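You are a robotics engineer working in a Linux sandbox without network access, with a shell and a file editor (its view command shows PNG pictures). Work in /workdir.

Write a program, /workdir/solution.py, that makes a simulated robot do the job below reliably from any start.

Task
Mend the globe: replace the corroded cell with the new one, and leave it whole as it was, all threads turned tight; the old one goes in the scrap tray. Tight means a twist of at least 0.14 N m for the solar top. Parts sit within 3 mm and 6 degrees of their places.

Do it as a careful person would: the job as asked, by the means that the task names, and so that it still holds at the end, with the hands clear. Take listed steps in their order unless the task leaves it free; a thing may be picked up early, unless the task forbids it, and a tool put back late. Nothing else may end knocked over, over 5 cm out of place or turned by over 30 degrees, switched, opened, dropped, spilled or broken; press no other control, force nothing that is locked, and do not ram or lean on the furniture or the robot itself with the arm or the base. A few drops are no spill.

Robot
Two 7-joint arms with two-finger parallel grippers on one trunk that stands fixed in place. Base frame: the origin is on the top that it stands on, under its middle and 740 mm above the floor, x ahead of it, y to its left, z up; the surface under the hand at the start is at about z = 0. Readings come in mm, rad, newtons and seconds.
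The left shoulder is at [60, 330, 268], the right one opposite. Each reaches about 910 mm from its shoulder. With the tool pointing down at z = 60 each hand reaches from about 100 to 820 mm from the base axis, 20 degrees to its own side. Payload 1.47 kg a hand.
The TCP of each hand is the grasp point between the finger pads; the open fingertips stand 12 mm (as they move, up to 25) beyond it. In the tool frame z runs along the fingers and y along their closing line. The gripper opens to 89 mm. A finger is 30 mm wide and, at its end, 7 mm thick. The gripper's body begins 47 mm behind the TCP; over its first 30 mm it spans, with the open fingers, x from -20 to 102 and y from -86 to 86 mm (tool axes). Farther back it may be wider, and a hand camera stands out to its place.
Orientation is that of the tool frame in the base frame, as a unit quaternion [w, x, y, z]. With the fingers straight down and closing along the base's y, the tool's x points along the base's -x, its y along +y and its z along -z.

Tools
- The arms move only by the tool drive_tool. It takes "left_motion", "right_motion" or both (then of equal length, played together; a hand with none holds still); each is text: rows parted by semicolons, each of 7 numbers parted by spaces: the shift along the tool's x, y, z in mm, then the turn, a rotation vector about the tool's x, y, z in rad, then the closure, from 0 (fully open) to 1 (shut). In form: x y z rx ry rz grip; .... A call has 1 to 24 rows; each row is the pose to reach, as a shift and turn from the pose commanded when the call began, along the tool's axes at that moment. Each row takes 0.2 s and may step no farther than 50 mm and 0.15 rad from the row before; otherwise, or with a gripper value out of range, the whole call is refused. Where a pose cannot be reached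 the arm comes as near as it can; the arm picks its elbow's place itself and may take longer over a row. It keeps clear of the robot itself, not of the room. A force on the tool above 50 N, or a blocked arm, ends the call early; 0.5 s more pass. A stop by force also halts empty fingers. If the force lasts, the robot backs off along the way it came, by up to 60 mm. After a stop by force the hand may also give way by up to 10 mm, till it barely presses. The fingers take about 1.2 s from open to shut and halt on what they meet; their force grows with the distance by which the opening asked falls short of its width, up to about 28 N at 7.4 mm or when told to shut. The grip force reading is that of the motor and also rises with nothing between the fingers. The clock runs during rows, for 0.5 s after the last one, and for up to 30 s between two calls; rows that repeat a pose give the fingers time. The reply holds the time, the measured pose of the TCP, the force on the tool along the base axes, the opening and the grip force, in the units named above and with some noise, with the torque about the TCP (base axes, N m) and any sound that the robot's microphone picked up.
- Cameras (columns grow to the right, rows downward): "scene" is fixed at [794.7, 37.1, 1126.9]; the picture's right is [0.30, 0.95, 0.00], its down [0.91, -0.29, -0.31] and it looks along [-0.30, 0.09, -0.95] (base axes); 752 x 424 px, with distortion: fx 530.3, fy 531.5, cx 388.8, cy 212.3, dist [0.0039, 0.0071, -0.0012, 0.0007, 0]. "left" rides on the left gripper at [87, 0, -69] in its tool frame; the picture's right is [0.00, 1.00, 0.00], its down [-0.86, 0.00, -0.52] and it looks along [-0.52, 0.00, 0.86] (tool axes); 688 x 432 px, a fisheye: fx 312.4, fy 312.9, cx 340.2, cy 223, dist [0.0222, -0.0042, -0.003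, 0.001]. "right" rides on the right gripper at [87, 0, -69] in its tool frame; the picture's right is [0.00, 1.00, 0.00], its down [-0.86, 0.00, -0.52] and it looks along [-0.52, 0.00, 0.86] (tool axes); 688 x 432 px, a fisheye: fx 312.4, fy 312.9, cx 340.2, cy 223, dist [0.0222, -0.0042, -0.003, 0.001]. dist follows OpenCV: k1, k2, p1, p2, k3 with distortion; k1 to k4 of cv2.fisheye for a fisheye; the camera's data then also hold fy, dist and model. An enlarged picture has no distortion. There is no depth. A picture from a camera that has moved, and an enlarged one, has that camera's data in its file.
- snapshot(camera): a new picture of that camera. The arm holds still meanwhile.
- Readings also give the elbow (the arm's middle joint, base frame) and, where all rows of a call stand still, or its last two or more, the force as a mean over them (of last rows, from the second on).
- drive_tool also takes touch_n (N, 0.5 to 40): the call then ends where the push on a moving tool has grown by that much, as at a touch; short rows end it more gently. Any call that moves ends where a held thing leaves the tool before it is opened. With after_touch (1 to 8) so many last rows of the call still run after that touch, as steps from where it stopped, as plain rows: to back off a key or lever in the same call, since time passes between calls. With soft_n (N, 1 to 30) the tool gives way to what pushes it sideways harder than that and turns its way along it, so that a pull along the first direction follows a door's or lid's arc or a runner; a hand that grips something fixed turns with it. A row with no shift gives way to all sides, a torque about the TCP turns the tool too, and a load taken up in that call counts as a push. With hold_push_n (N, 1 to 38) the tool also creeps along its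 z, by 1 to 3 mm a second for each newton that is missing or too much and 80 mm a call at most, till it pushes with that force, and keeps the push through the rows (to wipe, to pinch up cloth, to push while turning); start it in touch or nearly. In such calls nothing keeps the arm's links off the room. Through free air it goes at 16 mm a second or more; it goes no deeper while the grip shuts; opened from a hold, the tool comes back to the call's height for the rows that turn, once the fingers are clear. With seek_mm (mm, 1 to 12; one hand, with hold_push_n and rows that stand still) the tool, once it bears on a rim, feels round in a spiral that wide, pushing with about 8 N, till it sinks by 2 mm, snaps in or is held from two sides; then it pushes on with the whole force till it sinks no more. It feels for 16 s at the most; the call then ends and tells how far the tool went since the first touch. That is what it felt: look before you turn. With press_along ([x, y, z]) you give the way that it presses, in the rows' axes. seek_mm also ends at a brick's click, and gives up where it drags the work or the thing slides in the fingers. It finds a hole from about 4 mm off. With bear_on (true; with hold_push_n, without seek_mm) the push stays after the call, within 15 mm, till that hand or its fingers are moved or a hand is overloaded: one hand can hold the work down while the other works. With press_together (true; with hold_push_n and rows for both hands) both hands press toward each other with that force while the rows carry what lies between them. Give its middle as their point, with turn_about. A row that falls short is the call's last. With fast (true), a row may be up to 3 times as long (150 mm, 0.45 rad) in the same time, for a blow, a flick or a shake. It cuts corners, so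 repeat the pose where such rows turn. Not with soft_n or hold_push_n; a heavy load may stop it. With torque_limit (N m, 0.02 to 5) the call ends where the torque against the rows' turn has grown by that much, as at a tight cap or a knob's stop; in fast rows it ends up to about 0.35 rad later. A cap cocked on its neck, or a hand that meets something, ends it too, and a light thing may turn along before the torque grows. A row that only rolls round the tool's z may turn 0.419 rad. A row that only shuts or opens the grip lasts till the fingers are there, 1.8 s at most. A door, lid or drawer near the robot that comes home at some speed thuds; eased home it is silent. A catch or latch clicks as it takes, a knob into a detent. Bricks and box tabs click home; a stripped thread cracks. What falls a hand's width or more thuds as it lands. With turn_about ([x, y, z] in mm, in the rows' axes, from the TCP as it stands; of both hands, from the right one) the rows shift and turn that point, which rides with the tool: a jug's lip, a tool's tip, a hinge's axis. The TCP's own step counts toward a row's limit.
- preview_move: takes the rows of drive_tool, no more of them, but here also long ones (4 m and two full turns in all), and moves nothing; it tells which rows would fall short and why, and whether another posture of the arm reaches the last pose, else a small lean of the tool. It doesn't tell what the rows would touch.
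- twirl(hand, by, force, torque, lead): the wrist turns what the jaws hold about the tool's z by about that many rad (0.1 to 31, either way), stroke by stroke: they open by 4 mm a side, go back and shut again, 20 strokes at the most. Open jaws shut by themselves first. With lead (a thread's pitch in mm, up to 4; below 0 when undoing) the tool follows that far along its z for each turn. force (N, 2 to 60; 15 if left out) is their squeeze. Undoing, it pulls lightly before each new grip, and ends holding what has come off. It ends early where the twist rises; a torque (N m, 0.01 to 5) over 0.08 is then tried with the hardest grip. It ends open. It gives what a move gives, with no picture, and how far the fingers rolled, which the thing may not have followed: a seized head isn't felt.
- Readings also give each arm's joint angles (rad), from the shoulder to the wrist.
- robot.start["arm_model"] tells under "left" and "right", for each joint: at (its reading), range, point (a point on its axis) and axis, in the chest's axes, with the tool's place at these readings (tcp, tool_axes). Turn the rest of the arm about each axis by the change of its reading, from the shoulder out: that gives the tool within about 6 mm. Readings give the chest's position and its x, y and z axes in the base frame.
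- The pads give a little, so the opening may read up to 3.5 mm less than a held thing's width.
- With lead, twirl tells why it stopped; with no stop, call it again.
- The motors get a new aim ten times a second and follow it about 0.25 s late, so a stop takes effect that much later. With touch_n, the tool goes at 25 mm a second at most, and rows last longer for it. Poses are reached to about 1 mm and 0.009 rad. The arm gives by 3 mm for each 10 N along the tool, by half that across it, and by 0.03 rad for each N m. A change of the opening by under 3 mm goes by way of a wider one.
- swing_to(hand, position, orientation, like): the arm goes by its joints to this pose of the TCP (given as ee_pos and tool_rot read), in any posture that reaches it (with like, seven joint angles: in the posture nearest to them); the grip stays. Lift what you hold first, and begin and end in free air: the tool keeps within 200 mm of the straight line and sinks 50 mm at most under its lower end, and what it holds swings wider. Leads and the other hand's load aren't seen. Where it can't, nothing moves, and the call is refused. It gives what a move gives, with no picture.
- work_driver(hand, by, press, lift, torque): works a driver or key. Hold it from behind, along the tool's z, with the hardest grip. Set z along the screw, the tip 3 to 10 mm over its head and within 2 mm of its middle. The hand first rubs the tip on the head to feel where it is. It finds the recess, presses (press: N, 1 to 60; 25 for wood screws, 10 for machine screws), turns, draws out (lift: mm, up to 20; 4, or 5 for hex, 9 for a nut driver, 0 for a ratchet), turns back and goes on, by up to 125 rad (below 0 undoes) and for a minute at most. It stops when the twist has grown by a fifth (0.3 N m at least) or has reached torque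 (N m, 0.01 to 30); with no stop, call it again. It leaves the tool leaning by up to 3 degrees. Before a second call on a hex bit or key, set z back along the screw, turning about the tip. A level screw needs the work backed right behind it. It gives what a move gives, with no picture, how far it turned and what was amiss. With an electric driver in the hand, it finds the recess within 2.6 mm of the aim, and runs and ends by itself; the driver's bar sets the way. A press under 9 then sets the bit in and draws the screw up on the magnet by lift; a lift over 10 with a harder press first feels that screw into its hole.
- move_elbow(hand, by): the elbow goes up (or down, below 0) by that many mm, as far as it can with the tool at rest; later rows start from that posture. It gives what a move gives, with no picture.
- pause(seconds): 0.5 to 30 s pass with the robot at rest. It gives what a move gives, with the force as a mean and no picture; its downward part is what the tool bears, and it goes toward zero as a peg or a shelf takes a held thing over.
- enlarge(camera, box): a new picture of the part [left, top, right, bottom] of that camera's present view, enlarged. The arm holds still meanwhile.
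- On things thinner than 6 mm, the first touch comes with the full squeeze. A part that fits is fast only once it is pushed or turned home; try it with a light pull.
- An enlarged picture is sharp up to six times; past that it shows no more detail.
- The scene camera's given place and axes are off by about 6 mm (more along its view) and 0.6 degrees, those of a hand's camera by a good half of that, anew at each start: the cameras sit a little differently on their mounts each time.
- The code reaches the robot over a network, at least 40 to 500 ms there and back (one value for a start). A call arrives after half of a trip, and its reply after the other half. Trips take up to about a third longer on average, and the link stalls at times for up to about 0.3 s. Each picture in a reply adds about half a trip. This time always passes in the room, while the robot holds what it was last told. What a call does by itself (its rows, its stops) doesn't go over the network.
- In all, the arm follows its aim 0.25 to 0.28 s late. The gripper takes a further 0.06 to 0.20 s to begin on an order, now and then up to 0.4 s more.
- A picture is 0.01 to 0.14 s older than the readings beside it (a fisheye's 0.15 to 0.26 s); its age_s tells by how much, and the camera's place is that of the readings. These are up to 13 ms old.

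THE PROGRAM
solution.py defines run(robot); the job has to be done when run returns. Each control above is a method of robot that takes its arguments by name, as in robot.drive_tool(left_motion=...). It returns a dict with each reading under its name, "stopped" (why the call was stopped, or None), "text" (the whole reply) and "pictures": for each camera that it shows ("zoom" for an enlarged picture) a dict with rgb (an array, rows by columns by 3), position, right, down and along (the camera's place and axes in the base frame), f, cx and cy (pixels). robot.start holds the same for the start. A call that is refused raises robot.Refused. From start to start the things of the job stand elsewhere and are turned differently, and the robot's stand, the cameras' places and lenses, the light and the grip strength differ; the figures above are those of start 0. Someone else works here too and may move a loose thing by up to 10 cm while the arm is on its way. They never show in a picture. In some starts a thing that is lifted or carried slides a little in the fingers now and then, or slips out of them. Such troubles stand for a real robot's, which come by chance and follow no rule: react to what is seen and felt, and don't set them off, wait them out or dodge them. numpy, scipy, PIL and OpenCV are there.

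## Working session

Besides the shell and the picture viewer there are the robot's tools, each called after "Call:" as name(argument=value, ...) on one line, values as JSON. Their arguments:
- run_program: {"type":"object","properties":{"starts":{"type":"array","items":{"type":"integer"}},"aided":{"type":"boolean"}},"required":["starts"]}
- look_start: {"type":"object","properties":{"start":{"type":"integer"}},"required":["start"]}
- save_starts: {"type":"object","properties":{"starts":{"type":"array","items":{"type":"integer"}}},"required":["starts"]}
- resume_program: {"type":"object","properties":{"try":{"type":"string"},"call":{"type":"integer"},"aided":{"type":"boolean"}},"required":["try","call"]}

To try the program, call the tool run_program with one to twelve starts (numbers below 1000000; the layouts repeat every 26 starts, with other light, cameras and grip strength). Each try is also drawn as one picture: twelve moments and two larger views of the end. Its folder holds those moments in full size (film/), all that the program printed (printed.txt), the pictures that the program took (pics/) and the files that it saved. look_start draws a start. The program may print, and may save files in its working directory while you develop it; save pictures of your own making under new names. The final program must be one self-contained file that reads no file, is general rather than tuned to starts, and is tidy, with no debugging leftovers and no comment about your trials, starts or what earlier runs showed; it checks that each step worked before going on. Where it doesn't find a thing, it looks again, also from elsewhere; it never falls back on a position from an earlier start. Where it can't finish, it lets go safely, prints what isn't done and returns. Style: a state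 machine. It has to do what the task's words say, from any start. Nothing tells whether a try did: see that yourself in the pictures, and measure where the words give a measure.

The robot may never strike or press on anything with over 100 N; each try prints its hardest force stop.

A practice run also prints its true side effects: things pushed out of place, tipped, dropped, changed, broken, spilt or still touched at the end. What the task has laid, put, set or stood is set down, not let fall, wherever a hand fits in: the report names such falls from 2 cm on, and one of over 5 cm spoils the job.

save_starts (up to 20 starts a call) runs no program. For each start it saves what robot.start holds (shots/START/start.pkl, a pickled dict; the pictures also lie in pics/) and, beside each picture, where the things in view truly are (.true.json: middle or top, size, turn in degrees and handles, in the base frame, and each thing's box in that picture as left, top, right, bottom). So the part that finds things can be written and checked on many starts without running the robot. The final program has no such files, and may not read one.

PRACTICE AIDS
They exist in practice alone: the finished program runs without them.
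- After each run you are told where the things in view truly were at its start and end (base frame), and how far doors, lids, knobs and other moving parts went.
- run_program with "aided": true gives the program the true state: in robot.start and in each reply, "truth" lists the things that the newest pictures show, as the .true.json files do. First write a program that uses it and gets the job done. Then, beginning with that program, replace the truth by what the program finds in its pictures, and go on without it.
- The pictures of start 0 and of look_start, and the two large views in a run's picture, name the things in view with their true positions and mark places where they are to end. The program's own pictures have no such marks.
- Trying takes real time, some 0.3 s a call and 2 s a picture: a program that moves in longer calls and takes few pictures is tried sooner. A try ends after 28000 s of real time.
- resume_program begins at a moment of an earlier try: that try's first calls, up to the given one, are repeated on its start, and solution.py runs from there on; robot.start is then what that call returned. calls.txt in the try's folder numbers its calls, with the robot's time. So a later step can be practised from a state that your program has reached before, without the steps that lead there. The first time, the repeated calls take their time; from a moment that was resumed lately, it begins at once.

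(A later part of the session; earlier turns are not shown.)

```bash
cd /workdir && cat src/a_vision.py
```

```text
"""Mend the solar globe: take out the corroded cell, put in the new one and close it tight again.

Lengths are in mm and angles in rad; places are in the robot's base frame.
"""
import math
import re
from collections import Counter, defaultdict, namedtuple
from contextlib import suppress
from functools import cached_property
from itertools import product

import cv2
import numpy as np
from scipy.optimize import least_squares
from scipy.spatial.transform import Rotation

UP = np.array([0.0, 0.0, 1.0])

# A round part of the globe. seat: the height of its lower end when it is in place;
# grasp: how far above that end the TCP is when the hand takes it.
Part = namedtuple("Part", "name colour radius length seat grasp")
TOP = Part("solar top", "blue", 29.0, 44.0, 134.0, 28.0)
CAP = Part("contact cap", "red", 17.0, 26.0, 144.0, 27.0)
OLD_CELL = Part("corroded cell", "brown", 9.0, 50.0, 114.0, 57.0)
NEW_CELL = Part("new cell", "green", 9.0, 50.0, 114.0, 57.0)

# An oblong thing that lies on the table.
Box = namedtuple("Box", "name colour length width height floor")
TRAY = Box("scrap tray", "yellow", 140.0, 110.0, 28.0, 4.0)
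BOARD = Box("cell board", "wood", 100.0, 100.0, 8.0, 8.0)

PANEL_SIDE = 36.0
GLOBE_RADIUS = 71.6
GLOBE_MIDDLE = 72.0
NECK_HEIGHT = 144.0

# The leaflet is a tent. Its front face leans back from its foot to its ridge and shows round
# pictures, each given as (across, up the face, radius, brightness).
LEAFLET_HALF_WIDTH = 210.0
LEAFLET_DEPTH = 192.0
LEAFLET_RIDGE = np.array([134.0, 265.0])
LEAFLET_PICTURES = ((-130, 200, 38, 0.2), (0, 195, 33, 0.55), (135, 214, 15, 0.2), (135, 160, 28, 0.5),
                    (-135, 53, 28, 0.55), (-2, 72, 42, 0.2), (133, 73, 50, 0.2))

# Hue from and to in degrees, and least saturation, once the table is made a neutral grey.
COLOURS = {"red": (-14, 11, 0.38), "brown": (9, 33, 0.3), "wood": (25, 37, 0.33), "yellow": (36, 55, 0.62),
           "green": (90, 170, 0.3), "blue": (213, 248, 0.26), "floor": (-10, 38, 0.3)}


class Trouble(Exception):
    """A step did not come out as it should."""


class Astray(Trouble):
    """The globe or the scrap tray is not where it was seen."""


# ---------------------------------------------------------------------------- geometry

def norm(vectors):
    return np.linalg.norm(vectors, axis=-1)


def wrap(angle):
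    return (angle + math.pi) % (2 * math.pi) - math.pi


def level(angle):
    """The level unit vector with this bearing."""
    return np.stack([np.cos(angle), np.sin(angle), np.zeros_like(angle)], axis=-1)


def bearing(vector):
    return math.atan2(vector[1], vector[0])


def at_height(point, height):
    return np.array([point[0], point[1], height], float)


def turned(vector):
    return Rotation.from_rotvec(vector).as_matrix()


def in_frame(points, pose):
    """The points' coordinates along and across a thing whose pose is (x, y, yaw)."""
    offset = points - at_height(pose, 0)
    return offset @ level(pose[2]), offset @ level(pose[2] + math.pi / 2)


COMPASS = level(np.linspace(0, 2 * math.pi, 72, endpoint=False))


def rings(foot, axis, profile):
    """Points of circles round an axis, one circle for each (radius, distance from the foot)."""
    across = np.cross(axis, UP if abs(axis[2]) < 0.7 else [1.0, 0.0, 0.0])
    across /= norm(across)
    circle = COMPASS[:, :2] @ np.array([across, np.cross(axis, across)])
    return np.concatenate([foot + radius * circle + distance * axis for radius, distance in profile])


def oblong(middle, yaw, length, width):
    """Points round a level rectangle."""
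    steps = np.array([(a, b) for a, b in product((-0.5, 0, 0.5), repeat=2) if a or b])
    return middle + (steps * [length, width]) @ level(np.array([yaw, yaw + math.pi / 2]))


def body(part, foot, axis, hidden=0.0):
    """Points that span a part, but for a hidden length at its foot."""
    chamfer = 2.0 if part is CAP else 0.5
    return rings(foot, axis, [(part.radius, hidden), (part.radius, part.length - chamfer),
                              (part.radius - chamfer, part.length)])


def globe_rim(view, axis, swell=1.0):
    """Points of the circle that bounds the globe's ball in a view."""
    middle = at_height(axis, GLOBE_MIDDLE)
    sight = view.origin - middle
    back = GLOBE_RADIUS ** 2 / max(norm(sight), 1.1 * GLOBE_RADIUS)
    return rings(middle, sight / norm(sight), [(swell * math.sqrt(GLOBE_RADIUS ** 2 - back ** 2), back)])


# ---------------------------------------------------------------------------- pictures

def despeckled(layer):
    """A picture's layer without small bright spots, such as the petals on the globe."""
    return cv2.morphologyEx(layer, cv2.MORPH_OPEN, cv2.getStructuringElement(cv2.MORPH_ELLIPSE, (13, 13)))


class View:
    """A picture with its camera's geometry. The mount is the camera's error in place and aim."""

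    def __init__(self, picture, mount=np.zeros(6)):
        self.picture = picture
        self.focal = np.array([picture["f"], picture.get("fy", picture["f"])])
        self.middle = np.array([picture["cx"], picture["cy"]])
        self.fisheye = picture.get("model") == "fisheye"
        self.distortion = np.r_[picture.get("dist", []), np.zeros(5)]
        self.remount(mount)

    def remount(self, mount):
        axes = np.array([self.picture[axis] for axis in ("right", "down", "along")], float)
        self.origin = self.picture["position"] + mount[:3] @ axes
        self.axes = turned(mount[3:]) @ axes

    def distort(self, flat):
        k = self.distortion
        square = (flat ** 2).sum(axis=-1, keepdims=True)
        if self.fisheye:
            return flat * (1 + square * (k[0] + square * (k[1] + square * (k[2] + square * k[3]))))
        skew = np.array([k[3], k[2]])
        radial = 1 + square * (k[0] + square * (k[1] + square * k[4]))
        return flat * (radial + 2 * (flat @ skew)[..., None]) + square * skew

    def project(self, points):
        local = (points - self.origin) @ self.axes.T
        aside, depth = norm(local[..., :2]) + 1e-9, local[..., 2]
        scale = np.arctan2(aside, depth) / aside if self.fisheye else 1 / np.maximum(depth, 1.0)
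        return self.distort(local[..., :2] * scale[..., None]) * self.focal + self.middle

    def rays(self, pixels):
        seen = (np.asarray(pixels, float) - self.middle) / self.focal
        flat = seen.copy()
        for _ in range(8):
            flat += seen - self.distort(flat)
        aside = norm(flat)[..., None] + 1e-9
        angle = aside if self.fisheye else np.arctan(aside)
        return np.concatenate([flat / aside * np.sin(angle), np.cos(angle)], axis=-1) @ self.axes

    def on_plane(self, pixels, height):
        rays = self.rays(pixels)
        return self.origin + rays * (height - self.origin[2]) / np.minimum(rays[..., 2:], -1e-3)

    def scale(self, point):
        """Pixels to the mm at a point."""
        depth = norm(point - self.origin) if self.fisheye else (point - self.origin) @ self.axes[2]
        return self.focal[0] / max(depth, 1.0)

    @cached_property
    def image(self):
        """The picture, balanced so that the table's grey is (1, 1, 1)."""
        image = cv2.GaussianBlur(self.picture["rgb"].astype(np.float32), (0, 0), 0.7)
        pixels = image[::4, ::4].reshape(-1, 3)
        greys = pixels[(pixels.min(axis=1) > 0.62 * pixels.max(axis=1)) & (pixels.max(axis=1) > 45)]
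        return image / (np.median(greys, axis=0) if len(greys) else np.float32(120))

    @cached_property
    def hsv(self):
        return cv2.split(cv2.cvtColor(self.image, cv2.COLOR_RGB2HSV))

    @cached_property
    def paleness(self):
        """About 1 on the table and on white paper, and low on anything dark or strongly coloured."""
        return self.image.min(axis=2)

    @cached_property
    def silhouette(self):
        return despeckled(self.paleness)

    @cached_property
    def lit(self):
        """Where the lens shows anything."""
        rows, columns = np.indices(self.picture["rgb"].shape[:2])
        aside = np.hypot(columns - self.middle[0], rows - self.middle[1])
        return aside < (1.06 * self.focal[0] if self.fisheye else np.inf)

    def mask(self, colour):
        hue, saturation, value = self.hsv
        if colour == "black":
            return (value < 0.36) & self.lit
        first, last, least = COLOURS[colour]
        return ((hue - first) % 360 <= last - first) & (saturation > least) & (saturation * value > 0.07)

    def sample(self, layer, points):
        """A layer's values where these points show, and NaN for points outside the picture."""
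        pixels = np.rint(np.clip(self.project(points), -1, layer.shape[::-1])).astype(int) + 1
        padded = np.pad(np.where(self.lit, layer, np.nan), 1, constant_values=np.nan)
        return padded[pixels[..., 1], pixels[..., 0]]

    def patches(self, colour):
        """The convex outlines of the patches of a colour that stand out from their surroundings."""
        mask, square = self.mask(colour).astype(np.uint8), np.ones((5, 5), np.uint8)
        hue, saturation, value = self.hsv
        if colour == "black":
            mask = cv2.morphologyEx(mask, cv2.MORPH_OPEN, square)
            strength = mask.astype(np.float32)
        else:
            strength = saturation * value * np.cos(np.radians(hue - sum(COLOURS[colour][:2]) / 2))
            mask = cv2.morphologyEx(mask, cv2.MORPH_CLOSE, square)
        strong = strength > 0.5 * cv2.dilate(strength * mask, square)
        backdrop = self.mask("floor") if colour in ("red", "brown", "wood") else mask
        _, labels, stats, _ = cv2.connectedComponentsWithStats(mask)
        outlines = []
        for label in np.flatnonzero(stats[1:, cv2.CC_STAT_AREA] >= 15) + 1:
            left, top, width, height, _ = stats[label]
            corner = np.maximum([left - 6, top - 6], 0)
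            window = np.s_[corner[1]:top + height + 6, corner[0]:left + width + 6]
            patch = (labels[window] == label).astype(np.uint8)
            halo = cv2.dilate(patch, square, iterations=3) > cv2.dilate(patch, square)
            core = strong[window] & (strength[window] > 0.28 * np.median(strength[window][patch > 0]))
            core = cv2.dilate(patch, square[:3, :3]) & core
            if core.sum() > 8 and halo.any() and backdrop[window][halo].mean() < 0.62:
                outlines.append(cv2.convexHull(cv2.findNonZero(core))[:, 0] + corner * 1.0)
        return outlines


# ---------------------------------------------------------------------------- fitting shapes

# An outline is kept as its extents: how far it reaches in the picture in each of these directions.
SPOKES = COMPASS[:, :2]


def extents(pixels):
    return (pixels @ SPOKES.T).max(axis=0)


def centre_of(outline):
    return (outline.min(axis=0) + outline.max(axis=0)) / 2


def outline_yaw(view, outline, height):
    """The bearing of the long side of an outline, taken as lying at this height."""
    _, sides, angle = cv2.minAreaRect(view.on_plane(outline, height)[:, :2].astype(np.float32))
    return math.radians(angle if sides[0] > sides[1] else angle + 90)


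def trace(view, points, reach):
    """The extents of a dark shape, from edges within reach pixels of these points' outline.

    They are NaN where no such edge shows.
    """
    pixels = view.project(points)
    tips = pixels[np.argmax(pixels @ SPOKES.T, axis=0)]
    steps = np.arange(-reach - 3, reach + 3.1, 0.5)
    lines = (tips[:, None] + steps[:, None] * SPOKES[:, None]).astype(np.float32)
    shades = cv2.remap(view.silhouette, lines[..., 0], lines[..., 1], cv2.INTER_LINEAR)
    seen = np.full(len(SPOKES), np.nan)
    for spoke, shade in enumerate(shades):
        inside, outside = shade[:-12], shade[12:]
        at = np.argmax(np.minimum(outside, 0.8) - 2 * inside + shade[8:-4] - shade[4:-8])
        if outside[at] > 0.35 and inside[at] < 0.62 * outside[at]:
            rising = np.maximum.accumulate(shade[at:at + 13])
            seen[spoke] = np.interp((inside[at] + outside[at]) / 2, rising, steps[at:at + 13])
    return seen + extents(pixels)


def outline_gaps(sightings, shape, parameters):
    """By how many pixels a shape reaches beyond the extents seen, in each (view, extents) pair."""
    gaps = np.concatenate([extents(view.project(shape(view, parameters))) - seen for view, seen in sightings])
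    return gaps[np.isfinite(gaps)]


def fit_outline(sightings, shape, guess, slack, noise=1.0):
    """Fit a convex shape to sightings; return its parameters and the median misfit in pixels.

    shape(view, parameters) gives points that span it; slack is how far each parameter may stray.
    """
    guess = np.array(guess, float)

    def residuals(parameters):
        gaps = outline_gaps(sightings, shape, parameters) / noise
        return np.r_[0.4 * np.arcsinh(gaps), (parameters - guess) / slack]

    best = least_squares(residuals, guess, x_scale=slack, max_nfev=40, ftol=1e-4).x
    return best, np.median(np.abs(outline_gaps(sightings, shape, best)))


def fit_dark(views, shape, guess, slack, reaches=(24, 10, 4), screen=None):
    """Fit a dark shape to the edges near it; return its parameters, the misfit and the sightings.

    screen(parameters) gives the points of something that may hide a stretch of its outline.
    """
    best = np.array(guess, float)
    for reach in reaches:
        sightings = [(view, trace(view, shape(view, best), reach)) for view in views]
        for view, seen in sightings if screen else []:
            seen[extents(view.project(screen(best))) > extents(view.project(shape(view, best))) - 2] = np.nan
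        if min(np.isfinite(seen).sum() for _, seen in sightings) < 15:
            return best, np.inf, sightings
        best, misfit = fit_outline(sightings, shape, best, slack, reach / 4)
    return best, misfit, sightings


def fit_globe(view, axis, doubt):
    """The globe's axis, the misfit and the sighting in a view from near by.

    The doubt is by how many mm the camera may be nearer or farther than it is said to be.
    """
    def shape(_, p):
        return globe_rim(view, p, 1 + p[2] / 250)

    def top(p):
        return body(TOP, at_height(p, TOP.seat), UP)

    best, misfit, (sighting,) = fit_dark([view], shape, [*axis[:2], 0], [40, 40, doubt], (40, 20, 9, 4), top)
    return at_height(best, 0), misfit, sighting


def fit_mount(sightings, axis):
    """The error of a hand camera's mount that makes all its sightings of the globe agree."""
    def shape(view, parameters):
        view.remount(parameters[2:])
        return globe_rim(view, parameters)

    slack = [20, 20, 3, 3, 6, 0.008, 0.008, 0.008]
    return fit_outline(sightings, shape, np.r_[axis[:2], np.zeros(6)], slack, 0.5)[0][2:]


def leaflet_match(views, poses, across, up):
    """How well each leaflet pose (x, y of the middle of its foot, yaw) explains the views."""
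    across, up = (grid.ravel() for grid in np.meshgrid(across, up))
    pattern = np.ones(len(up))
    for x, y, radius, brightness in LEAFLET_PICTURES:
        pattern[np.hypot(across - x, up - y) < radius] = brightness
    pattern = (pattern - pattern.mean()) / pattern.std()
    back, rise = np.outer(LEAFLET_RIDGE / norm(LEAFLET_RIDGE), up)[..., None]
    foot, along, behind = poses * [1, 1, 0], level(poses[:, 2]), level(poses[:, 2] + math.pi / 2)
    points = foot[:, None] + across[:, None] * along[:, None] + back * behind[:, None] + rise * UP
    facing = LEAFLET_RIDGE[0] * UP - LEAFLET_RIDGE[1] * behind
    match = np.zeros(len(poses))
    for view in views:
        front = ((view.origin - foot) * facing).sum(axis=1) > 0.15 * norm(view.origin - foot) * norm(facing)
        front &= np.isfinite(view.sample(view.paleness, points[:, len(up) // 2]))
        shade = np.nan_to_num(np.minimum(view.sample(view.paleness, points[front]), 1.0), nan=0.8)
        match[front] += np.maximum((shade @ pattern) / len(up) / (shade.std(axis=1) + 0.05), 0) ** 3
    return match


def find_leaflet(views):
    """The leaflet's pose, or None if it isn't seen."""
    places = list(product(range(-200, 1100, 28), range(-800, 800, 28)))
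    coarse = np.arange(-200, 201, 33.3), (70, 200)
    fine = np.arange(-190, 191, 20), np.arange(20, 260, 25)
    leads = []
    for yaw in np.arange(0, 2 * math.pi, 0.2):
        poses = np.c_[places, np.full(len(places), yaw)]
        leads += list(poses[np.argsort(leaflet_match(views, poses, *coarse))[-4:]])
    poses, steps = np.array(leads), np.array(list(product((-1, 0, 1), repeat=3))) * [14, 14, 0.1]
    for keep, size in ((24, 1), (6, 1), (3, 0.5), (2, 0.3), (1, 0.2)):
        poses = poses[np.argsort(leaflet_match(views, poses, *fine))[-keep:]]
        poses = (poses[:, None] + size * steps).reshape(-1, 3)
    match = leaflet_match(views, poses, *fine)
    return poses[np.argmax(match)] if match.max() > 0.12 else None
```

```bash
cd /workdir && cat src/b_motion.py
```

```text
# ---------------------------------------------------------------------------- the hands

# Where a hand is, seen from its shoulder. twist: the bearing of its camera side against the
# arm's own; pitch: how far its fingers are tipped from straight down towards the camera side.
Posture = namedtuple("Posture", "radius azimuth height twist pitch")

# How a part is held: its width between the fingers, and the pitch and the twists with which
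# it may be set down; hang is how far below the TCP it then stands.
Hold = namedtuple("Hold", "part width hang pitch twists")

WIDE_OPEN = 89.0
FINGER_ROOM = 25.0  # how much wider than a part the fingers open to pass it
SHOULDER_HEIGHT = 268.0
UPPER_ARM, FOREARM = 298.0, 351.0
WRIST_BACK, WRIST_ASIDE = 247.0, 76.0
STRETCH = 625.0
TWIST_LIMIT = 2.2
TWISTS = np.linspace(-TWIST_LIMIT, TWIST_LIMIT, 37)
SIDEWAYS = np.array([-1.5, -1.2, 1.2, 1.5])  # twists at which the hand can be laid nearly level
GIVE = np.array([0.15, 0.15, 0.3])


def upright_hold(part):
    return Hold(part, 2 * part.radius, part.grasp, 0.0, TWISTS)


def tool_axes(heading, pitch):
    forward = level(heading)
    return np.column_stack([forward, np.cross(forward, UP), -UP]) @ turned([0, pitch, 0])


def wrist_offset(posture):
    """How far the wrist lies nearer the shoulder than the TCP, and how far above it."""
    return (WRIST_ASIDE + WRIST_BACK * math.sin(posture.pitch) * math.cos(posture.twist),
            WRIST_BACK * math.cos(posture.pitch))


def reach(posture):
    """The largest radius that the arm reaches at this posture's height."""
    nearer, above = wrist_offset(posture)
    return nearer + math.sqrt(max(STRETCH ** 2 - (posture.height + above - SHOULDER_HEIGHT) ** 2, 0))


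def ceiling(posture):
    """The largest height that the arm reaches at this posture's radius."""
    nearer, above = wrist_offset(posture)
    return SHOULDER_HEIGHT - above + math.sqrt(max(STRETCH ** 2 - (posture.radius - nearer) ** 2, 0))


def between(start, end):
    """Postures from start to end, both included, a row of motion apart."""
    change = Posture(*np.subtract(end, start))
    shift = math.hypot(change.radius, max(start.radius, end.radius) * change.azimuth, change.height)
    turn = math.hypot(change.azimuth + change.twist, change.pitch)
    return [Posture(*step) for step in np.linspace(start, end, 2 + int(max(shift / 40, turn / 0.13)))]


class Link:
    """The robot with its latest readings, the last sound of the cap's catch, and where parts have fallen."""

    def __init__(self, robot):
        self.robot = robot
        self.readings = dict(robot.start)
        self.catch = None
        self.fallen = {}

    def call(self, tool, **arguments):
        try:
            reply = getattr(self.robot, tool)(**arguments)
        except self.robot.Refused as refusal:
            raise Trouble(f"{tool} was refused: {refusal}") from refusal
        self.readings.update(reply)
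        for heard in re.findall("heard:.*", reply["text"]):
            self.catch = [self.catch, *re.findall("snap|pop", heard)][-1]
        return reply

    def look(self, camera, mount=np.zeros(6)):
        return View(self.call("snapshot", camera=camera)["pictures"][camera], mount)


class Hand:
    """One arm with its gripper and camera."""

    def __init__(self, link, name):
        self.link, self.name = link, name
        self.side = 1 if name == "right" else -1
        self.base = at_height(link.readings["arm_model"][name]["point"][0], 0)
        self.rest = Posture(280, -0.35 * self.side, 380, self.side, 0)
        self.opening = WIDE_OPEN
        self.mount = np.zeros(6)
        self.calibrated = False
        self.hold = None
        self.loaded = False

    def reading(self, name):
        return np.array(self.link.readings[f"{self.name}_{name}"], float)

    @property
    def position(self):
        return self.reading("ee_pos")

    @property
    def axes(self):
        return Rotation.from_quat(np.roll(self.reading("tool_rot"), -1)).as_matrix()

    @property
    def posture(self):
        axes = self.axes
        heading = bearing(axes[:, 1]) + math.pi / 2
        roll = -self.side * self.reading("joint angles")[6]
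        twist = roll + wrap(heading - bearing(self.position - self.base) - roll)
        return self.posture_at(self.position, twist, math.atan2(axes[:, 2] @ level(heading), -axes[2, 2]))

    @property
    def retreat(self):
        """The way out for the hand: up, or back along its fingers if it is tipped back."""
        return -self.axes[:, 2] if self.posture.pitch < -0.2 else UP

    @property
    def holding(self):
        return -5 < self.reading("grip_width") - self.hold.width < 1.6

    def twist_for(self, heading, point):
        return wrap(heading - bearing(point - self.base))

    def posture_at(self, point, twist, pitch=0.0):
        offset = point - self.base
        return Posture(norm(offset[:2]), bearing(offset), point[2], twist, pitch)

    def pose_of(self, posture):
        return (self.base + posture.radius * level(posture.azimuth) + posture.height * UP,
                tool_axes(posture.azimuth + posture.twist, posture.pitch))

    def look(self):
        """A view from the hand, once it has come to rest."""
        self.link.call("pause", seconds=0.5)
        return self.link.look(self.name, self.mount)

    def drive(self, rows, **options):
        """Play rows of shift and turn with the present opening."""
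        closure = max(1 - self.opening / WIDE_OPEN, 0)
        motion = ";".join(" ".join(f"{value:.4f}" for value in (*row, closure)) for row in rows)
        reply = self.link.call("drive_tool", **{f"{self.name}_motion": motion}, **options)
        if self.loaded and not self.holding:
            self.loaded = False
            self.link.fallen[self.hold.part] = at_height(self.position, 0)
            raise Trouble(f"the {self.hold.part.name} slipped out of the hand")
        return reply

    def follow(self, postures):
        """Move through free air by way of these postures."""
        poses = [self.pose_of(posture) for posture in postures]
        while poses:
            position, axes = self.position, self.axes
            rows = []
            for point, aim in poses[:24]:
                row = np.r_[(point - position) @ axes, Rotation.from_matrix(axes.T @ aim).as_rotvec()]
                if rows and (norm(row[3:]) > 2.9 or norm(row[3:] - rows[-1][3:]) > 0.148):
                    break
                rows.append(row)
            if self.drive(rows)["stopped"] or norm(self.position - poses[len(rows) - 1][0]) > 8:
                raise Trouble(f"the {self.name} arm did not get where it was sent")
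            poses = poses[len(rows) - 1:] if len(rows) < len(poses) else []

    def move(self, posture):
        self.follow(between(self.posture, posture)[1:] + [posture])

    def settle(self, point, twist=None, pitch=0.0):
        """Bring the TCP exactly to a point near by."""
        posture = self.posture_at(point, self.posture.twist if twist is None else twist, pitch)
        for _ in range(4):
            self.move(posture)
            if norm(self.position - point) < 0.5:
                break

    def shift(self, by, step=20.0, **options):
        """Move in a straight line; return the reply to the last call."""
        count = max(1, math.ceil(norm(by) / step))
        stride = np.r_[by @ self.axes / count, np.zeros(3)]
        for done in range(0, count, 24):
            reply = self.drive([stride * (row + 1) for row in range(min(24, count - done))], **options)
            if reply["stopped"]:
                break
        return reply

    def lower(self, depth, force, step=3.0):
        """Go down by at most this depth; tell whether something was met."""
        return bool(self.shift(-depth * UP, step, touch_n=force)["stopped"])

    def roll(self, angle, step, **options):
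        """Turn about the tool's axis, clockwise from above for a positive angle; tell if it was stopped."""
        count = math.ceil(abs(angle) / step)
        rows = [[0, 0, 0, 0, 0, angle * (row + 1) / count] for row in range(count)]
        return bool(self.drive(rows, **options)["stopped"])

    def grip(self):
        self.opening = 0.0
        self.drive([np.zeros(6)])
        if not self.holding:
            raise Trouble(f"the fingers missed the {self.hold.part.name}")

    def release(self, opening=WIDE_OPEN):
        self.opening, self.loaded = opening, False
        self.drive([np.zeros(6)])

    def force(self):
        """The mean force on the resting tool."""
        self.drive([np.zeros(6)] * 3)
        return self.reading("force")

    def torque(self):
        """The mean torque about the vertical with which a thread resists being tightened."""
        samples = [self.reading("torque")[2]]
        for _ in range(3):
            self.link.call("pause", seconds=0.5)
            samples.append(self.reading("torque")[2])
        return np.mean(samples)

    def ease(self):
        """Give way to whatever presses on the tool."""
        self.shift(self.force() * GIVE)

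    def raise_elbow(self):
        aside = (self.reading("elbow") - self.base) @ level(self.posture.azimuth + math.pi / 2)
        if abs(aside) > 130:
            self.link.call("move_elbow", hand=self.name, by=150)

    def outline(self, posture, opening):
        """Points round the gripper, its camera and the forearm."""
        half = opening / 2 + 8
        wide = max(half + 34, 65)
        points = [*product((-15, 15), (-half, half), (24, 0)),
                  *product((-18, 18), (-half - 15, half + 15), (-22,)),
                  *product((-20, 20), (-wide, -30, 0, 30, wide), (-47, -77)),
                  *product((60, 102), (-22, 22), (-47, -100))]
        points += [(48 * x, 52 * y, z) for (x, y, _), z in product(COMPASS[::6], (-110, -170, -230, -290))]
        position, axes = self.pose_of(posture)
        shoulder = self.base + SHOULDER_HEIGHT * UP
        wrist = position - WRIST_BACK * axes[:, 2] - WRIST_ASIDE * level(posture.azimuth)
        span = norm(wrist - shoulder)
        bend = math.acos(np.clip((UPPER_ARM ** 2 + span ** 2 - FOREARM ** 2) / (2 * UPPER_ARM * span), -1, 1))
        slope = math.asin((wrist - shoulder)[2] / span) + bend
        elbow = shoulder + UPPER_ARM * (math.cos(slope) * level(bearing(wrist - shoulder)) + math.sin(slope) * UP)
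        aside = 50 * level(posture.azimuth + math.pi / 2)
        forearm = np.linspace(wrist, elbow, 7)[:5, None] + [aside, -aside, -60 * UP]
        return np.concatenate([position + np.array(points) @ axes.T, forearm.reshape(-1, 3)])


# ---------------------------------------------------------------------------- the bench

# How a loose part lies: its middle, and the direction in which its upper end points.
Lie = namedtuple("Lie", "middle axis")


def column_gap(points, foot, radius, height):
    return np.maximum(norm(points[..., :2] - foot[:2]) - radius, points[..., 2] - height)


class Bench:
    """What is known of the things on the table, and how to keep clear of them."""

    def __init__(self, hands):
        self.hands = hands
        self.globe = None
        self.leaflet = None
        self.boxes = {}
        self.parts = {}
        self.views = []
        self.spots = []

    def leaflet_gap(self, points):
        if self.leaflet is None:
            return np.full(points.shape[:-1], np.inf)
        across, back = in_frame(points, self.leaflet)
        run, rise = LEAFLET_RIDGE
        front = (points[..., 2] * run - back * rise) / math.hypot(run, rise)
        rear = (points[..., 2] * (LEAFLET_DEPTH - run) + (back - LEAFLET_DEPTH) * rise) / rise
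        return np.max([np.abs(across) - LEAFLET_HALF_WIDTH, front, rear, points[..., 2] - rise], axis=0)

    def globe_gap(self, points):
        if self.globe is None:
            return np.full(points.shape[:-1], np.inf)
        return np.min([norm(points - at_height(self.globe, GLOBE_MIDDLE)) - GLOBE_RADIUS,
                       column_gap(points, self.globe, 55, 20),
                       column_gap(points, self.globe, TOP.radius, TOP.seat + TOP.length)], axis=0)

    def robot_gap(self, points):
        """The distance from the mast, its foot and the arms' bases."""
        return np.min([column_gap(points, np.zeros(2), 52, 110), column_gap(points, np.array([-25, 0]), 30, np.inf),
                       *(column_gap(points, hand.base, 65, 330) for hand in self.hands)], axis=0)

    def forearm_gap(self, hand, points):
        """The distance between the leaflet and the forearm of a hand that points down at these points."""
        inward = level(np.arctan2(*(hand.base - points).T[1::-1]).T)
        forearm = [points + (WRIST_ASIDE + run) * inward + (WRIST_BACK + 0.6 * run) * UP for run in (0, 50, 100, 150)]
        return self.leaflet_gap(np.array(forearm)).min(axis=0) - 60

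    def beyond(self, box, points):
        """How far points are outside the edge of the tray or the board, seen from above."""
        along, across = np.abs(in_frame(points, self.boxes[box]))
        return np.maximum(along - box.length / 2, across - box.width / 2)

    def in_tray(self, place):
        return self.beyond(TRAY, place) < 0

    def gap(self, points, ignore=None):
        """Each point's distance from the nearest thing but the one to ignore; if that is in the tray, from inside."""
        gaps = [self.leaflet_gap(points) - 10, self.robot_gap(points)]
        if ignore != "globe":
            gaps.append(self.globe_gap(points))
        for box, pose in self.boxes.items():
            aside = self.beyond(box, points)
            if box is BOARD:
                gaps.append(column_gap(points, pose, 18, 24))
            elif ignore in self.parts and self.in_tray(self.parts[ignore].middle):
                aside = -aside - 6
            gaps.append(np.maximum(aside, points[..., 2] - box.height))
        for part, lie in self.parts.items():
            if part is not ignore:
                wide, high = (part.radius, part.length / 2) if lie.axis[2] else (part.radius + 15, part.radius)
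                gaps.append(column_gap(points, lie.middle, wide, lie.middle[2] + high))
        return np.min(gaps, axis=0)

    def room(self, hand, postures, opening, ignore=None):
        """The least distance between the arm, in any of these postures, and the things."""
        return self.gap(np.array([hand.outline(posture, opening) for posture in postures]), ignore).min()

    def strain(self, hand, point):
        """By how many mm a point lies outside the space in which a hand works well."""
        posture = hand.posture_at(point, 0)
        other, = (other for other in self.hands if other is not hand)
        inward = hand.side * posture.azimuth
        behind = max(0, inward - (1.35 if posture.radius > 250 else 2.1), -inward - 1.5)
        return (max(0, posture.radius - reach(posture)) + max(0, 185 - posture.radius) + 400 * behind
                + max(0, 310 - norm((point - other.base)[:2])) + 2 * max(0, 15 - self.forearm_gap(hand, point)))

    def could_lie_at(self, place, view):
        """Whether a place on the table is free, within reach, and not behind the leaflet or the globe in a view."""
        sight = np.linspace(view.origin, place, 80)
        sight = sight[sight[:, 2] > 45]
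        return (min(self.strain(hand, at_height(place, 60)) for hand in self.hands) < 50
                and min(self.robot_gap(place), self.globe_gap(place)) > 5
                and (self.leaflet_gap(sight) > 4).all() and (self.globe_gap(sight) > 2).all())

    def best_twist(self, hand, point, opening, ignore=None, pitch=0.0, twists=TWISTS):
        """The twist that leaves the hand most room on its way down to a point."""
        present = hand.posture.twist
        options = []
        for twist in twists:
            way = [hand.posture_at(point + rise * UP, twist, pitch) for rise in (0, 25, 50, 80)]
            each = self.gap(np.array([hand.outline(posture, opening) for posture in way]), ignore).min(axis=0)
            comfort = min(each.min(), 40) + 0.2 * min(np.sort(each)[:12].mean(), 60)
            options.append((comfort - abs(twist - present) - abs(twist), twist))
        return max(options)[1]

    def route(self, hand, goal):
        """Postures that take a hand up, across and down to a goal, well clear of the things."""
        start, opening = hand.posture, float(hand.reading("grip_width"))
        hang = (hand.hold.hang + 20) * UP if hand.loaded else 24 * UP
        options = []
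        for height, radius in product((130, 190, 250, 280, 320, 360, 410), (None, 235, 420)):
            height = max(height, start.height, goal.height)
            corners = [start._replace(height=height), goal._replace(height=height)]
            if radius:
                corners[1:1] = [corner._replace(radius=radius) for corner in corners]
            across = [step for leg in zip(corners, corners[1:]) for step in between(*leg)]
            across = [step._replace(height=min(height, max(ceiling(step), min(start.height, goal.height))))
                      for step in across]
            lowest = np.array([hand.pose_of(step)[0] - hang for step in across])
            room = min(self.room(hand, across, opening), self.gap(lowest).min() + 25, lowest[:, 2].min() - 40)
            way = [start, *across, goal]
            way = [step for leg in zip(way, way[1:]) for step in between(*leg)[1:]]
            options.append((min(room, 45) - 0.5 * len(way), way))
        return max(options)[1]

    def free_spot(self, hands, pitch=0.0):
        """A bare place on the table that these hands reach at this pitch, away from everything else."""
        xs, ys = np.arange(-100, 900, 10.0), np.arange(-700, 700, 10.0)
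        places = np.stack([*np.meshgrid(xs, ys), np.zeros((len(ys), len(xs)))], axis=-1)
        grey = np.any([view.sample((view.paleness > 0.5) & (view.hsv[1] < 0.25), places) > 0
                       for view in self.views], axis=0)
        floor = np.any([view.sample(view.mask("floor"), places) > 0 for view in self.views], axis=0)
        spoilt = cv2.morphologyEx((floor | ~grey).astype(np.uint8), cv2.MORPH_OPEN, np.ones((3, 3), np.uint8))
        bare = 10 * cv2.distanceTransform(1 - spoilt, cv2.DIST_L2, 5)
        score = np.minimum(np.minimum(bare, self.gap(places + 15 * UP)), 130) - 5 * np.maximum(70 - bare, 0)
        score += 0.5 * np.minimum(self.globe_gap(places + 70 * UP), 130) - 0.1 * norm(places - self.globe)
        for hand in hands:
            other, = (other for other in self.hands if other is not hand)
            radius = norm(places - hand.base)
            score -= np.maximum(radius - 560, 0) + np.maximum(290 - radius, 0) + np.maximum(170 - places[..., 0], 0)
            score -= np.maximum(400 - norm(places - other.base), 0)
            score -= 2 * np.maximum(60 - self.forearm_gap(hand, places + 28 * UP), 0)
            if pitch > 0:
                azimuth = np.arctan2(*(places - hand.base).T[1::-1]).T
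                backs = [math.cos(pitch) * UP - math.sin(pitch) * level(azimuth + twist) for twist in SIDEWAYS]
                lanes = [[self.gap(places + 28 * UP + far * back) for far in (60, 120, 180, 250)] for back in backs]
                score -= 2 * np.maximum(90 - np.min(lanes, axis=1).max(axis=0), 0) + np.maximum(380 - radius, 0)
        for spot in self.spots[-2:]:
            score -= np.maximum(50 - norm(places - spot), 0)
        self.spots.append(places.reshape(-1, 3)[np.argmax(score)])
        return self.spots[-1]
```

```bash
cd /workdir && sed -n 1,380p src/c_job.py
```

```text
# ---------------------------------------------------------------------------- finding things

def find_globe(bench, views):
    """Roughly where the globe stands: a dark, warm-coloured ball on the pale table. None if it isn't seen."""
    places = np.array(list(product(range(-100, 900, 8), range(-700, 700, 8), [GLOBE_MIDDLE])), float)
    places = places[(bench.leaflet_gap(places) > 50) & (bench.robot_gap(places) > 50)]
    score = np.zeros(len(places))
    for view in views:
        hue, saturation, value = cv2.split(cv2.cvtColor(cv2.blur(view.image, (5, 5)), cv2.COLOR_RGB2HSV))
        dark = despeckled(value) < 0.6
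        warm = (hue > 15) & (hue < 70) & (saturation > 0.2)
        sight = view.origin - places
        sight /= norm(sight)[:, None]
        across = np.cross(sight, [1.0, 0.0, 0.0])
        across /= norm(across)[:, None]
        circle = SPOKES[::4] @ np.stack([across, np.cross(sight, across)], axis=1)

        def share(layer, radius):
            return (view.sample(layer, places[:, None] + radius * circle) > 0).mean(axis=1)

        ball = share(dark, 62) * share(dark, 40) * np.minimum(2 * share(warm, 62), 1)
        score += (ball * share(~dark, 90) * np.minimum(2 * share(view.paleness > 0.6, 90), 1)) ** 2
    near = norm(places - places[np.argmax(score)]) < 30
    return at_height(np.average(places[near], axis=0, weights=score[near] ** 4), 0) if score.max() > 0.3 else None


def find_box(bench, box, views):
    """The pose (x, y, yaw) of the tray or the board, or None."""
    def shape(_, pose):
        return np.concatenate([oblong(at_height(pose, height), pose[2], box.length - inset, box.width - inset)
                               for height, inset in ((0, 6), (box.height, 2))])

    options = []
    for view in views:
        pieces = []
        for outline in view.patches(box.colour):
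            place = view.on_plane(centre_of(outline), box.height / 2)
            area = cv2.contourArea(outline.astype(np.float32)) / view.scale(place) ** 2
            if 0.06 < area / (box.length * box.width) < 1.8 and bench.could_lie_at(place, view):
                pieces.append((place, outline))
        for place, _ in pieces:
            outline = np.concatenate([piece for near, piece in pieces if norm(near - place) < 0.8 * box.width])
            guess = [*place[:2], outline_yaw(view, outline, box.height)]
            sightings = [(view, extents(outline))]
            pose, misfit = fit_outline(sightings, shape, guess, [50, 50, 1], 3)
            if misfit + 1 < 12 * view.scale(place):
                options.append(((np.abs(outline_gaps(sightings, shape, pose)).mean() + 1) / view.scale(place), *pose))
    return np.array(min(options)[1:]) if options else None


def spot_part(bench, part, view):
    """Patches that could be a part lying loose on the table, each with its place."""
    hue, saturation, value = view.hsv
    ground = (view.paleness > 0.4) & (saturation < 0.25) | view.mask("yellow") | (abs(hue - 44) < 19) & (value > 0.9)
    kinds = [(part.colour, 2 * part.radius, min(part.length / 2, 20))]
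    if part is TOP:
        kinds = [(TOP.colour, PANEL_SIDE, TOP.length), ("black", TOP.length, TOP.length / 2)]
    found = []
    for colour, width, height in kinds:
        for outline in view.patches(colour):
            place = view.on_plane(centre_of(outline), height)
            narrow, long = sorted(np.add(cv2.minAreaRect(outline.astype(np.float32))[1], 1) / view.scale(place))
            if (0.45 * width < narrow < 1.7 * width and 0.75 * width < long < 1.45 * math.hypot(width, part.length)
                    and bench.could_lie_at(place, view)
                    and (view.sample(ground, at_height(place, 0) + (part.radius + 30) * COMPASS) > 0).mean() > 0.4):
                found.append((place, outline))
    return found


def fit_lie(part, outlines, place, tolerance):
    """How a loose part lies, from its outlines in two views; None if they differ by over so many pixels."""
    views = [view for view, _ in outlines]
    options = []
    for yaw in (None, 0.0, 0.8, 1.6, 2.4):
        def axis(p):
            return UP if yaw is None else level(p[3])

        def shape(_, p):
            return body(part, p[:3] - part.length / 2 * axis(p), axis(p))

        rest = part.length / 2 if yaw is None else part.radius
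        guess, slack = [*place[:2], rest + 1, yaw or 0], [20, 20, 4, 1]
        if part is TOP:
            pose, misfit, _ = fit_dark(views, shape, guess, slack)
        else:
            pose, misfit = fit_outline([(view, extents(outline)) for view, outline in outlines], shape, guess, slack)
        if misfit < tolerance and -11 < pose[2] - rest < 16:
            floor = BOARD.floor if pose[2] - rest > 5.5 else 0
            options.append((misfit, Lie(at_height(pose, rest + floor), axis(pose))))
            if yaw is None and misfit < 1:
                break
    return min(options, key=lambda option: option[0])[1] if options else None


def patch_at(view, colour, expected, within):
    """The largest patch of a colour that has about the place and size of these points, or None."""
    pixels = view.project(expected)
    near = [outline for outline in view.patches(colour)
            if norm(centre_of(outline) - centre_of(pixels)) < within * view.scale(expected.mean(axis=0))
            and 0.7 * np.ptp(pixels, axis=0).min() < np.ptp(outline, axis=0).max() < 1.5 * np.ptp(pixels, axis=0).max()]
    return max(near, key=lambda outline: np.ptp(outline, axis=0).prod(), default=None)


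def shows_panel(view, middle, normal):
    """Whether the solar panel shows at this place, in its own blue or mirroring the light."""
    hue, saturation, value = view.hsv
    panel = ((hue > 180) & (hue < 260) & (saturation > 0.15) & (value > 0.22)) | (value > 0.9)
    return (view.sample(panel, rings(middle, normal, [(8, 0), (14, 0)])) > 0).mean() > 0.5


def shows_underside(part, view, lie):
    """Whether the end to which a part's axis points is its lower one: hollow, or plain green on the new cell."""
    end = lie.middle + part.length / 2 * lie.axis
    inner, rim = rings(end, lie.axis, [(2, 0), (4.5, 0)]), rings(end, lie.axis, [(part.radius - 4, 0)])
    if part is CAP:
        return np.nanmedian(view.sample(view.hsv[2], inner)) < 0.72 * np.nanmedian(view.sample(view.hsv[2], rim))
    if part is TOP:
        return not shows_panel(view, end, lie.axis)
    return (view.sample(view.mask(part.colour), inner) > 0).mean() > 0.8


def fit_crown(view, axis):
    """The cap or cell that shows on the globe's neck, and whether it is in its seat; else None, False."""
    for part in (CAP, NEW_CELL, OLD_CELL):
        def shape(_, foot):
            return body(part, foot, UP, np.clip(NECK_HEIGHT - 3 - foot[2], 0, 40))

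        seat = at_height(axis, part.seat)
        outline = patch_at(view, part.colour, shape(view, seat), 18)
        if outline is not None:
            foot, _ = fit_outline([(view, extents(outline))], shape, seat, [0.6, 0.6, 2])
            return part, abs(foot[2] - part.seat) < 6
    return None, False


def fit_held(hand, part, view):
    """Where the foot of the part in a hand is, from the TCP; as gripped, if the view doesn't tell."""
    position, axes = hand.position, hand.axes

    def shape(_, p):
        foot = position + axes @ [p[0], 0, p[1]]
        return oblong(foot + TOP.length * UP, p[2], PANEL_SIDE, PANEL_SIDE) if part is TOP else body(part, foot, UP)

    pose = [0, part.grasp, 0]
    outline = patch_at(view, part.colour, shape(view, pose), 22)
    if outline is not None:
        yaw = outline_yaw(view, outline, position[2] + part.length - part.grasp)
        fitted, misfit = fit_outline([(view, extents(outline))], shape, [0, part.grasp, yaw], [0.5, 4, 1], 2)
        if misfit < 2 and abs(fitted[0]) < 10 and -8 < fitted[1] - part.grasp < 25:
            pose = fitted
    return axes @ [pose[0], 0, pose[1]]


# ---------------------------------------------------------------------------- the job

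VIEWING_HEIGHT = 250.0
THREAD_START = 138.5
FREE_TURN = 7.0
TIGHT = 0.22
TIP_PITCH = -0.47
STRAIN_LIMIT = 20.0
TRIES = 6


class Job:
    """The state machine. Each state does one step and names the next; inspect looks at the
    globe after every step, whether it worked or not, and decides how to go on."""

    def __init__(self, robot):
        self.link = Link(robot)
        self.hands = [Hand(self.link, name) for name in ("left", "right")]
        self.bench = Bench(self.hands)
        self.hand = None
        self.crown = TOP
        self.searched = defaultdict(list)
        self.scrapped = self.clicked = self.tight = False

    def run(self):
        state, visits = "survey", Counter()
        while state != "done":
            visits[state] += state != "inspect"
            if visits[state] > TRIES or self.hand and self.hand.loaded:
                self.give_up()
                return
            try:
                state = getattr(self, state)()
            except Trouble as trouble:
                print(f"{state}: {trouble}")
                self.recover()
                state = "survey" if state in ("survey", "inspect") or isinstance(trouble, Astray) else "inspect"
        print("The globe is mended: new cell in, cap clicked home, top tight, old cell in the tray.")

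    # ------------------------------------------------------------------------ states

    def survey(self):
        bench = self.bench
        first = not bench.views
        bench.views = [View(picture) for picture in self.link.robot.start["pictures"].values() if first]
        for hand in self.hands:
            self.park(hand)
        bench.views += [self.link.look("scene")] + [hand.look() for hand in self.hands]
        if bench.leaflet is None:
            bench.leaflet = find_leaflet(bench.views)
        for views in self.further_views():
            bench.views += views
            globe = find_globe(bench, bench.views)
            if globe is not None:
                bench.globe = globe
                bench.boxes = {}
                self.note_boxes(bench.views)
                if TRAY in bench.boxes and (first or views):
                    self.note_part(NEW_CELL, bench.views)
                    return "inspect"
        raise Astray("the globe or the scrap tray is nowhere to be seen")

    def inspect(self):
        bench = self.bench
        self.take_hand(self.at_neck(), None if self.hand else at_height(bench.boxes[TRAY], 100))
        view = self.view_globe()
        covered = self.crown is TOP
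        self.crown, seated = fit_crown(view, bench.globe)
        if self.crown is None and TOP not in bench.parts:
            if covered or shows_panel(view, at_height(bench.globe, TOP.seat + TOP.length), UP):
                self.crown = TOP
                return "finish" if self.tight else "take_off_top"
        self.tight = False
        for part in self.link.fallen.keys() - {self.crown, *bench.parts}:
            if not self.clicked or part is TOP:
                self.note_part(part, [view, self.link.look("scene")])
        if self.crown is CAP:
            return "put_on_top" if self.clicked and seated else "pull_off_cap"
        self.clicked = False
        if self.crown is OLD_CELL or not self.scrapped:
            return "scrap_old_cell"
        return "press_on_cap" if seated else "put_in_new_cell"

    def take_off_top(self):
        hand = self.hand
        low, high = self.twist_range()
        self.take_from_globe(TOP, low)
        for stroke in range(8):
            hand.roll(-0.4, 0.05, hold_push_n=5)
            while hand.posture.twist < high - 0.1:
                hand.roll(max(hand.posture.twist - high, -2.8), 0.3, hold_push_n=4)
            if (stroke + 1) * (high - low) > 11 and self.comes_free():
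                self.set_aside()
                return "inspect"
            self.regrip_top(low)
        raise Trouble("the solar top does not come off")

    def pull_off_cap(self):
        self.clicked = False
        self.take_from_globe(CAP)
        self.hand.shift(10 * UP, 1)
        if self.hand.force()[2] < -4:
            self.hand.shift(-10 * UP, 1)
            raise Trouble("the contact cap does not come off")
        self.lift()
        self.set_aside()
        return "inspect"

    def scrap_old_cell(self):
        over_tray = at_height(self.bench.boxes[TRAY], 100)
        if self.crown is OLD_CELL:
            self.take_hand(self.at_neck(), over_tray)
            self.view_globe()
            self.take_from_globe(OLD_CELL)
            self.lift()
            self.pass_on_unless_reaching(over_tray)
        else:
            self.fetch(OLD_CELL, over_tray)
        self.set_down(self.view_tray())
        seen = spot_part(self.bench, OLD_CELL, self.hand.look())
        self.scrapped = any(self.bench.in_tray(place) for place, _ in seen)
        return "inspect"

    def put_in_new_cell(self):
        if self.crown is NEW_CELL:
            self.take_from_globe(NEW_CELL)
            self.lift()
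        else:
            self.fetch(NEW_CELL, self.at_neck())
        self.insert(NEW_CELL.seat)
        self.let_go()
        return "inspect"

    def press_on_cap(self):
        self.fetch(CAP, self.at_neck())
        self.link.catch = None
        self.insert(CAP.seat + 1)
        for force in (18, 26):
            if self.link.catch != "snap":
                self.hand.shift(-14 * UP, 1, touch_n=force)
        self.let_go()
        self.clicked = self.link.catch == "snap"
        return "inspect"

    def put_on_top(self):
        self.fetch(TOP, self.at_neck())
        self.insert(THREAD_START, self.twist_range()[1])
        self.hand.loaded, self.crown = False, TOP
        self.tight = self.screw_down()
        self.let_go()
        return "inspect"

    def finish(self):
        self.park(self.hand)
        return "done"

    # ------------------------------------------------------------------------ when things go wrong

    def recover(self):
        """Leave the hand empty and clear of the things, setting down what it carries."""
        hand = self.hand
        for _ in range(3 if hand else 0):
            try:
                hand.ease()
                if hand.loaded and (self.bench.globe_gap(hand.position) > 30 or self.comes_free()):
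                    self.set_aside()
                else:
                    hand.release(hand.opening or hand.reading("grip_width") + FINGER_ROOM)
                    hand.shift(np.clip(min(ceiling(hand.posture), 280) - hand.position[2], 0, 60) * hand.retreat)
                return
            except Trouble as trouble:
                print(f"while clearing the hand: {trouble}")

    def give_up(self):
        hand = self.hand
        with suppress(Trouble):
            if hand and hand.loaded:
                hand.lower(hand.position[2], 3)
                self.let_go()
        steps = {"the corroded cell is not in the scrap tray": self.scrapped,
                 "the new cell is not in place under its cap": self.clicked,
                 "the solar top is not screwed tight": self.tight}
        print("Not finished: " + "; ".join([step for step, done in steps.items() if not done]
                                           or ["the solar top is not seen to sit right"]))

    # ------------------------------------------------------------------------ getting about

    def at_neck(self):
        return at_height(self.bench.globe, VIEWING_HEIGHT)

    def travel(self, goal, hand=None):
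        hand = hand or self.hand
        hand.follow(self.bench.route(hand, goal) + [goal])
        hand.raise_elbow()

    def vantage(self, point, twist):
        """The posture at a point, raised and drawn in as far as the things and the arm's reach demand."""
        for rise in range(0, 220, 20):
            posture = self.hand.posture_at(point + rise * UP, twist)
            posture = posture._replace(radius=np.clip(posture.radius, 190, reach(posture)))
            if self.bench.room(self.hand, [posture], WIDE_OPEN) > 8:
                break
        return posture

    def park(self, hand):
        if norm(hand.position - hand.pose_of(hand.rest)[0]) > 20:
            self.travel(hand.rest, hand)

    def take_hand(self, first, then=None):
        """Go on with the hand that best reaches a point, and if it can another one, too."""
        def cost(hand):
            points = [first] if then is None else [first, then]
            far = max(norm((point - hand.base)[:2]) for point in points)
            strains = [self.bench.strain(hand, point) for point in points]
            strains = [strain + 100 * (strain > STRAIN_LIMIT) for strain in strains]
            return 3 * strains[0] + sum(strains) + 0.1 * max(far - 450, 0) + 25 * (hand is not self.hand)

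        if self.hand is None or not self.hand.loaded:
            self.hand = min(self.hands, key=cost)
        for other in self.hands:
            if other is not self.hand:
                self.park(other)
        if not self.hand.calibrated and self.bench.strain(self.hand, self.at_neck()) < STRAIN_LIMIT:
            self.calibrate()
```

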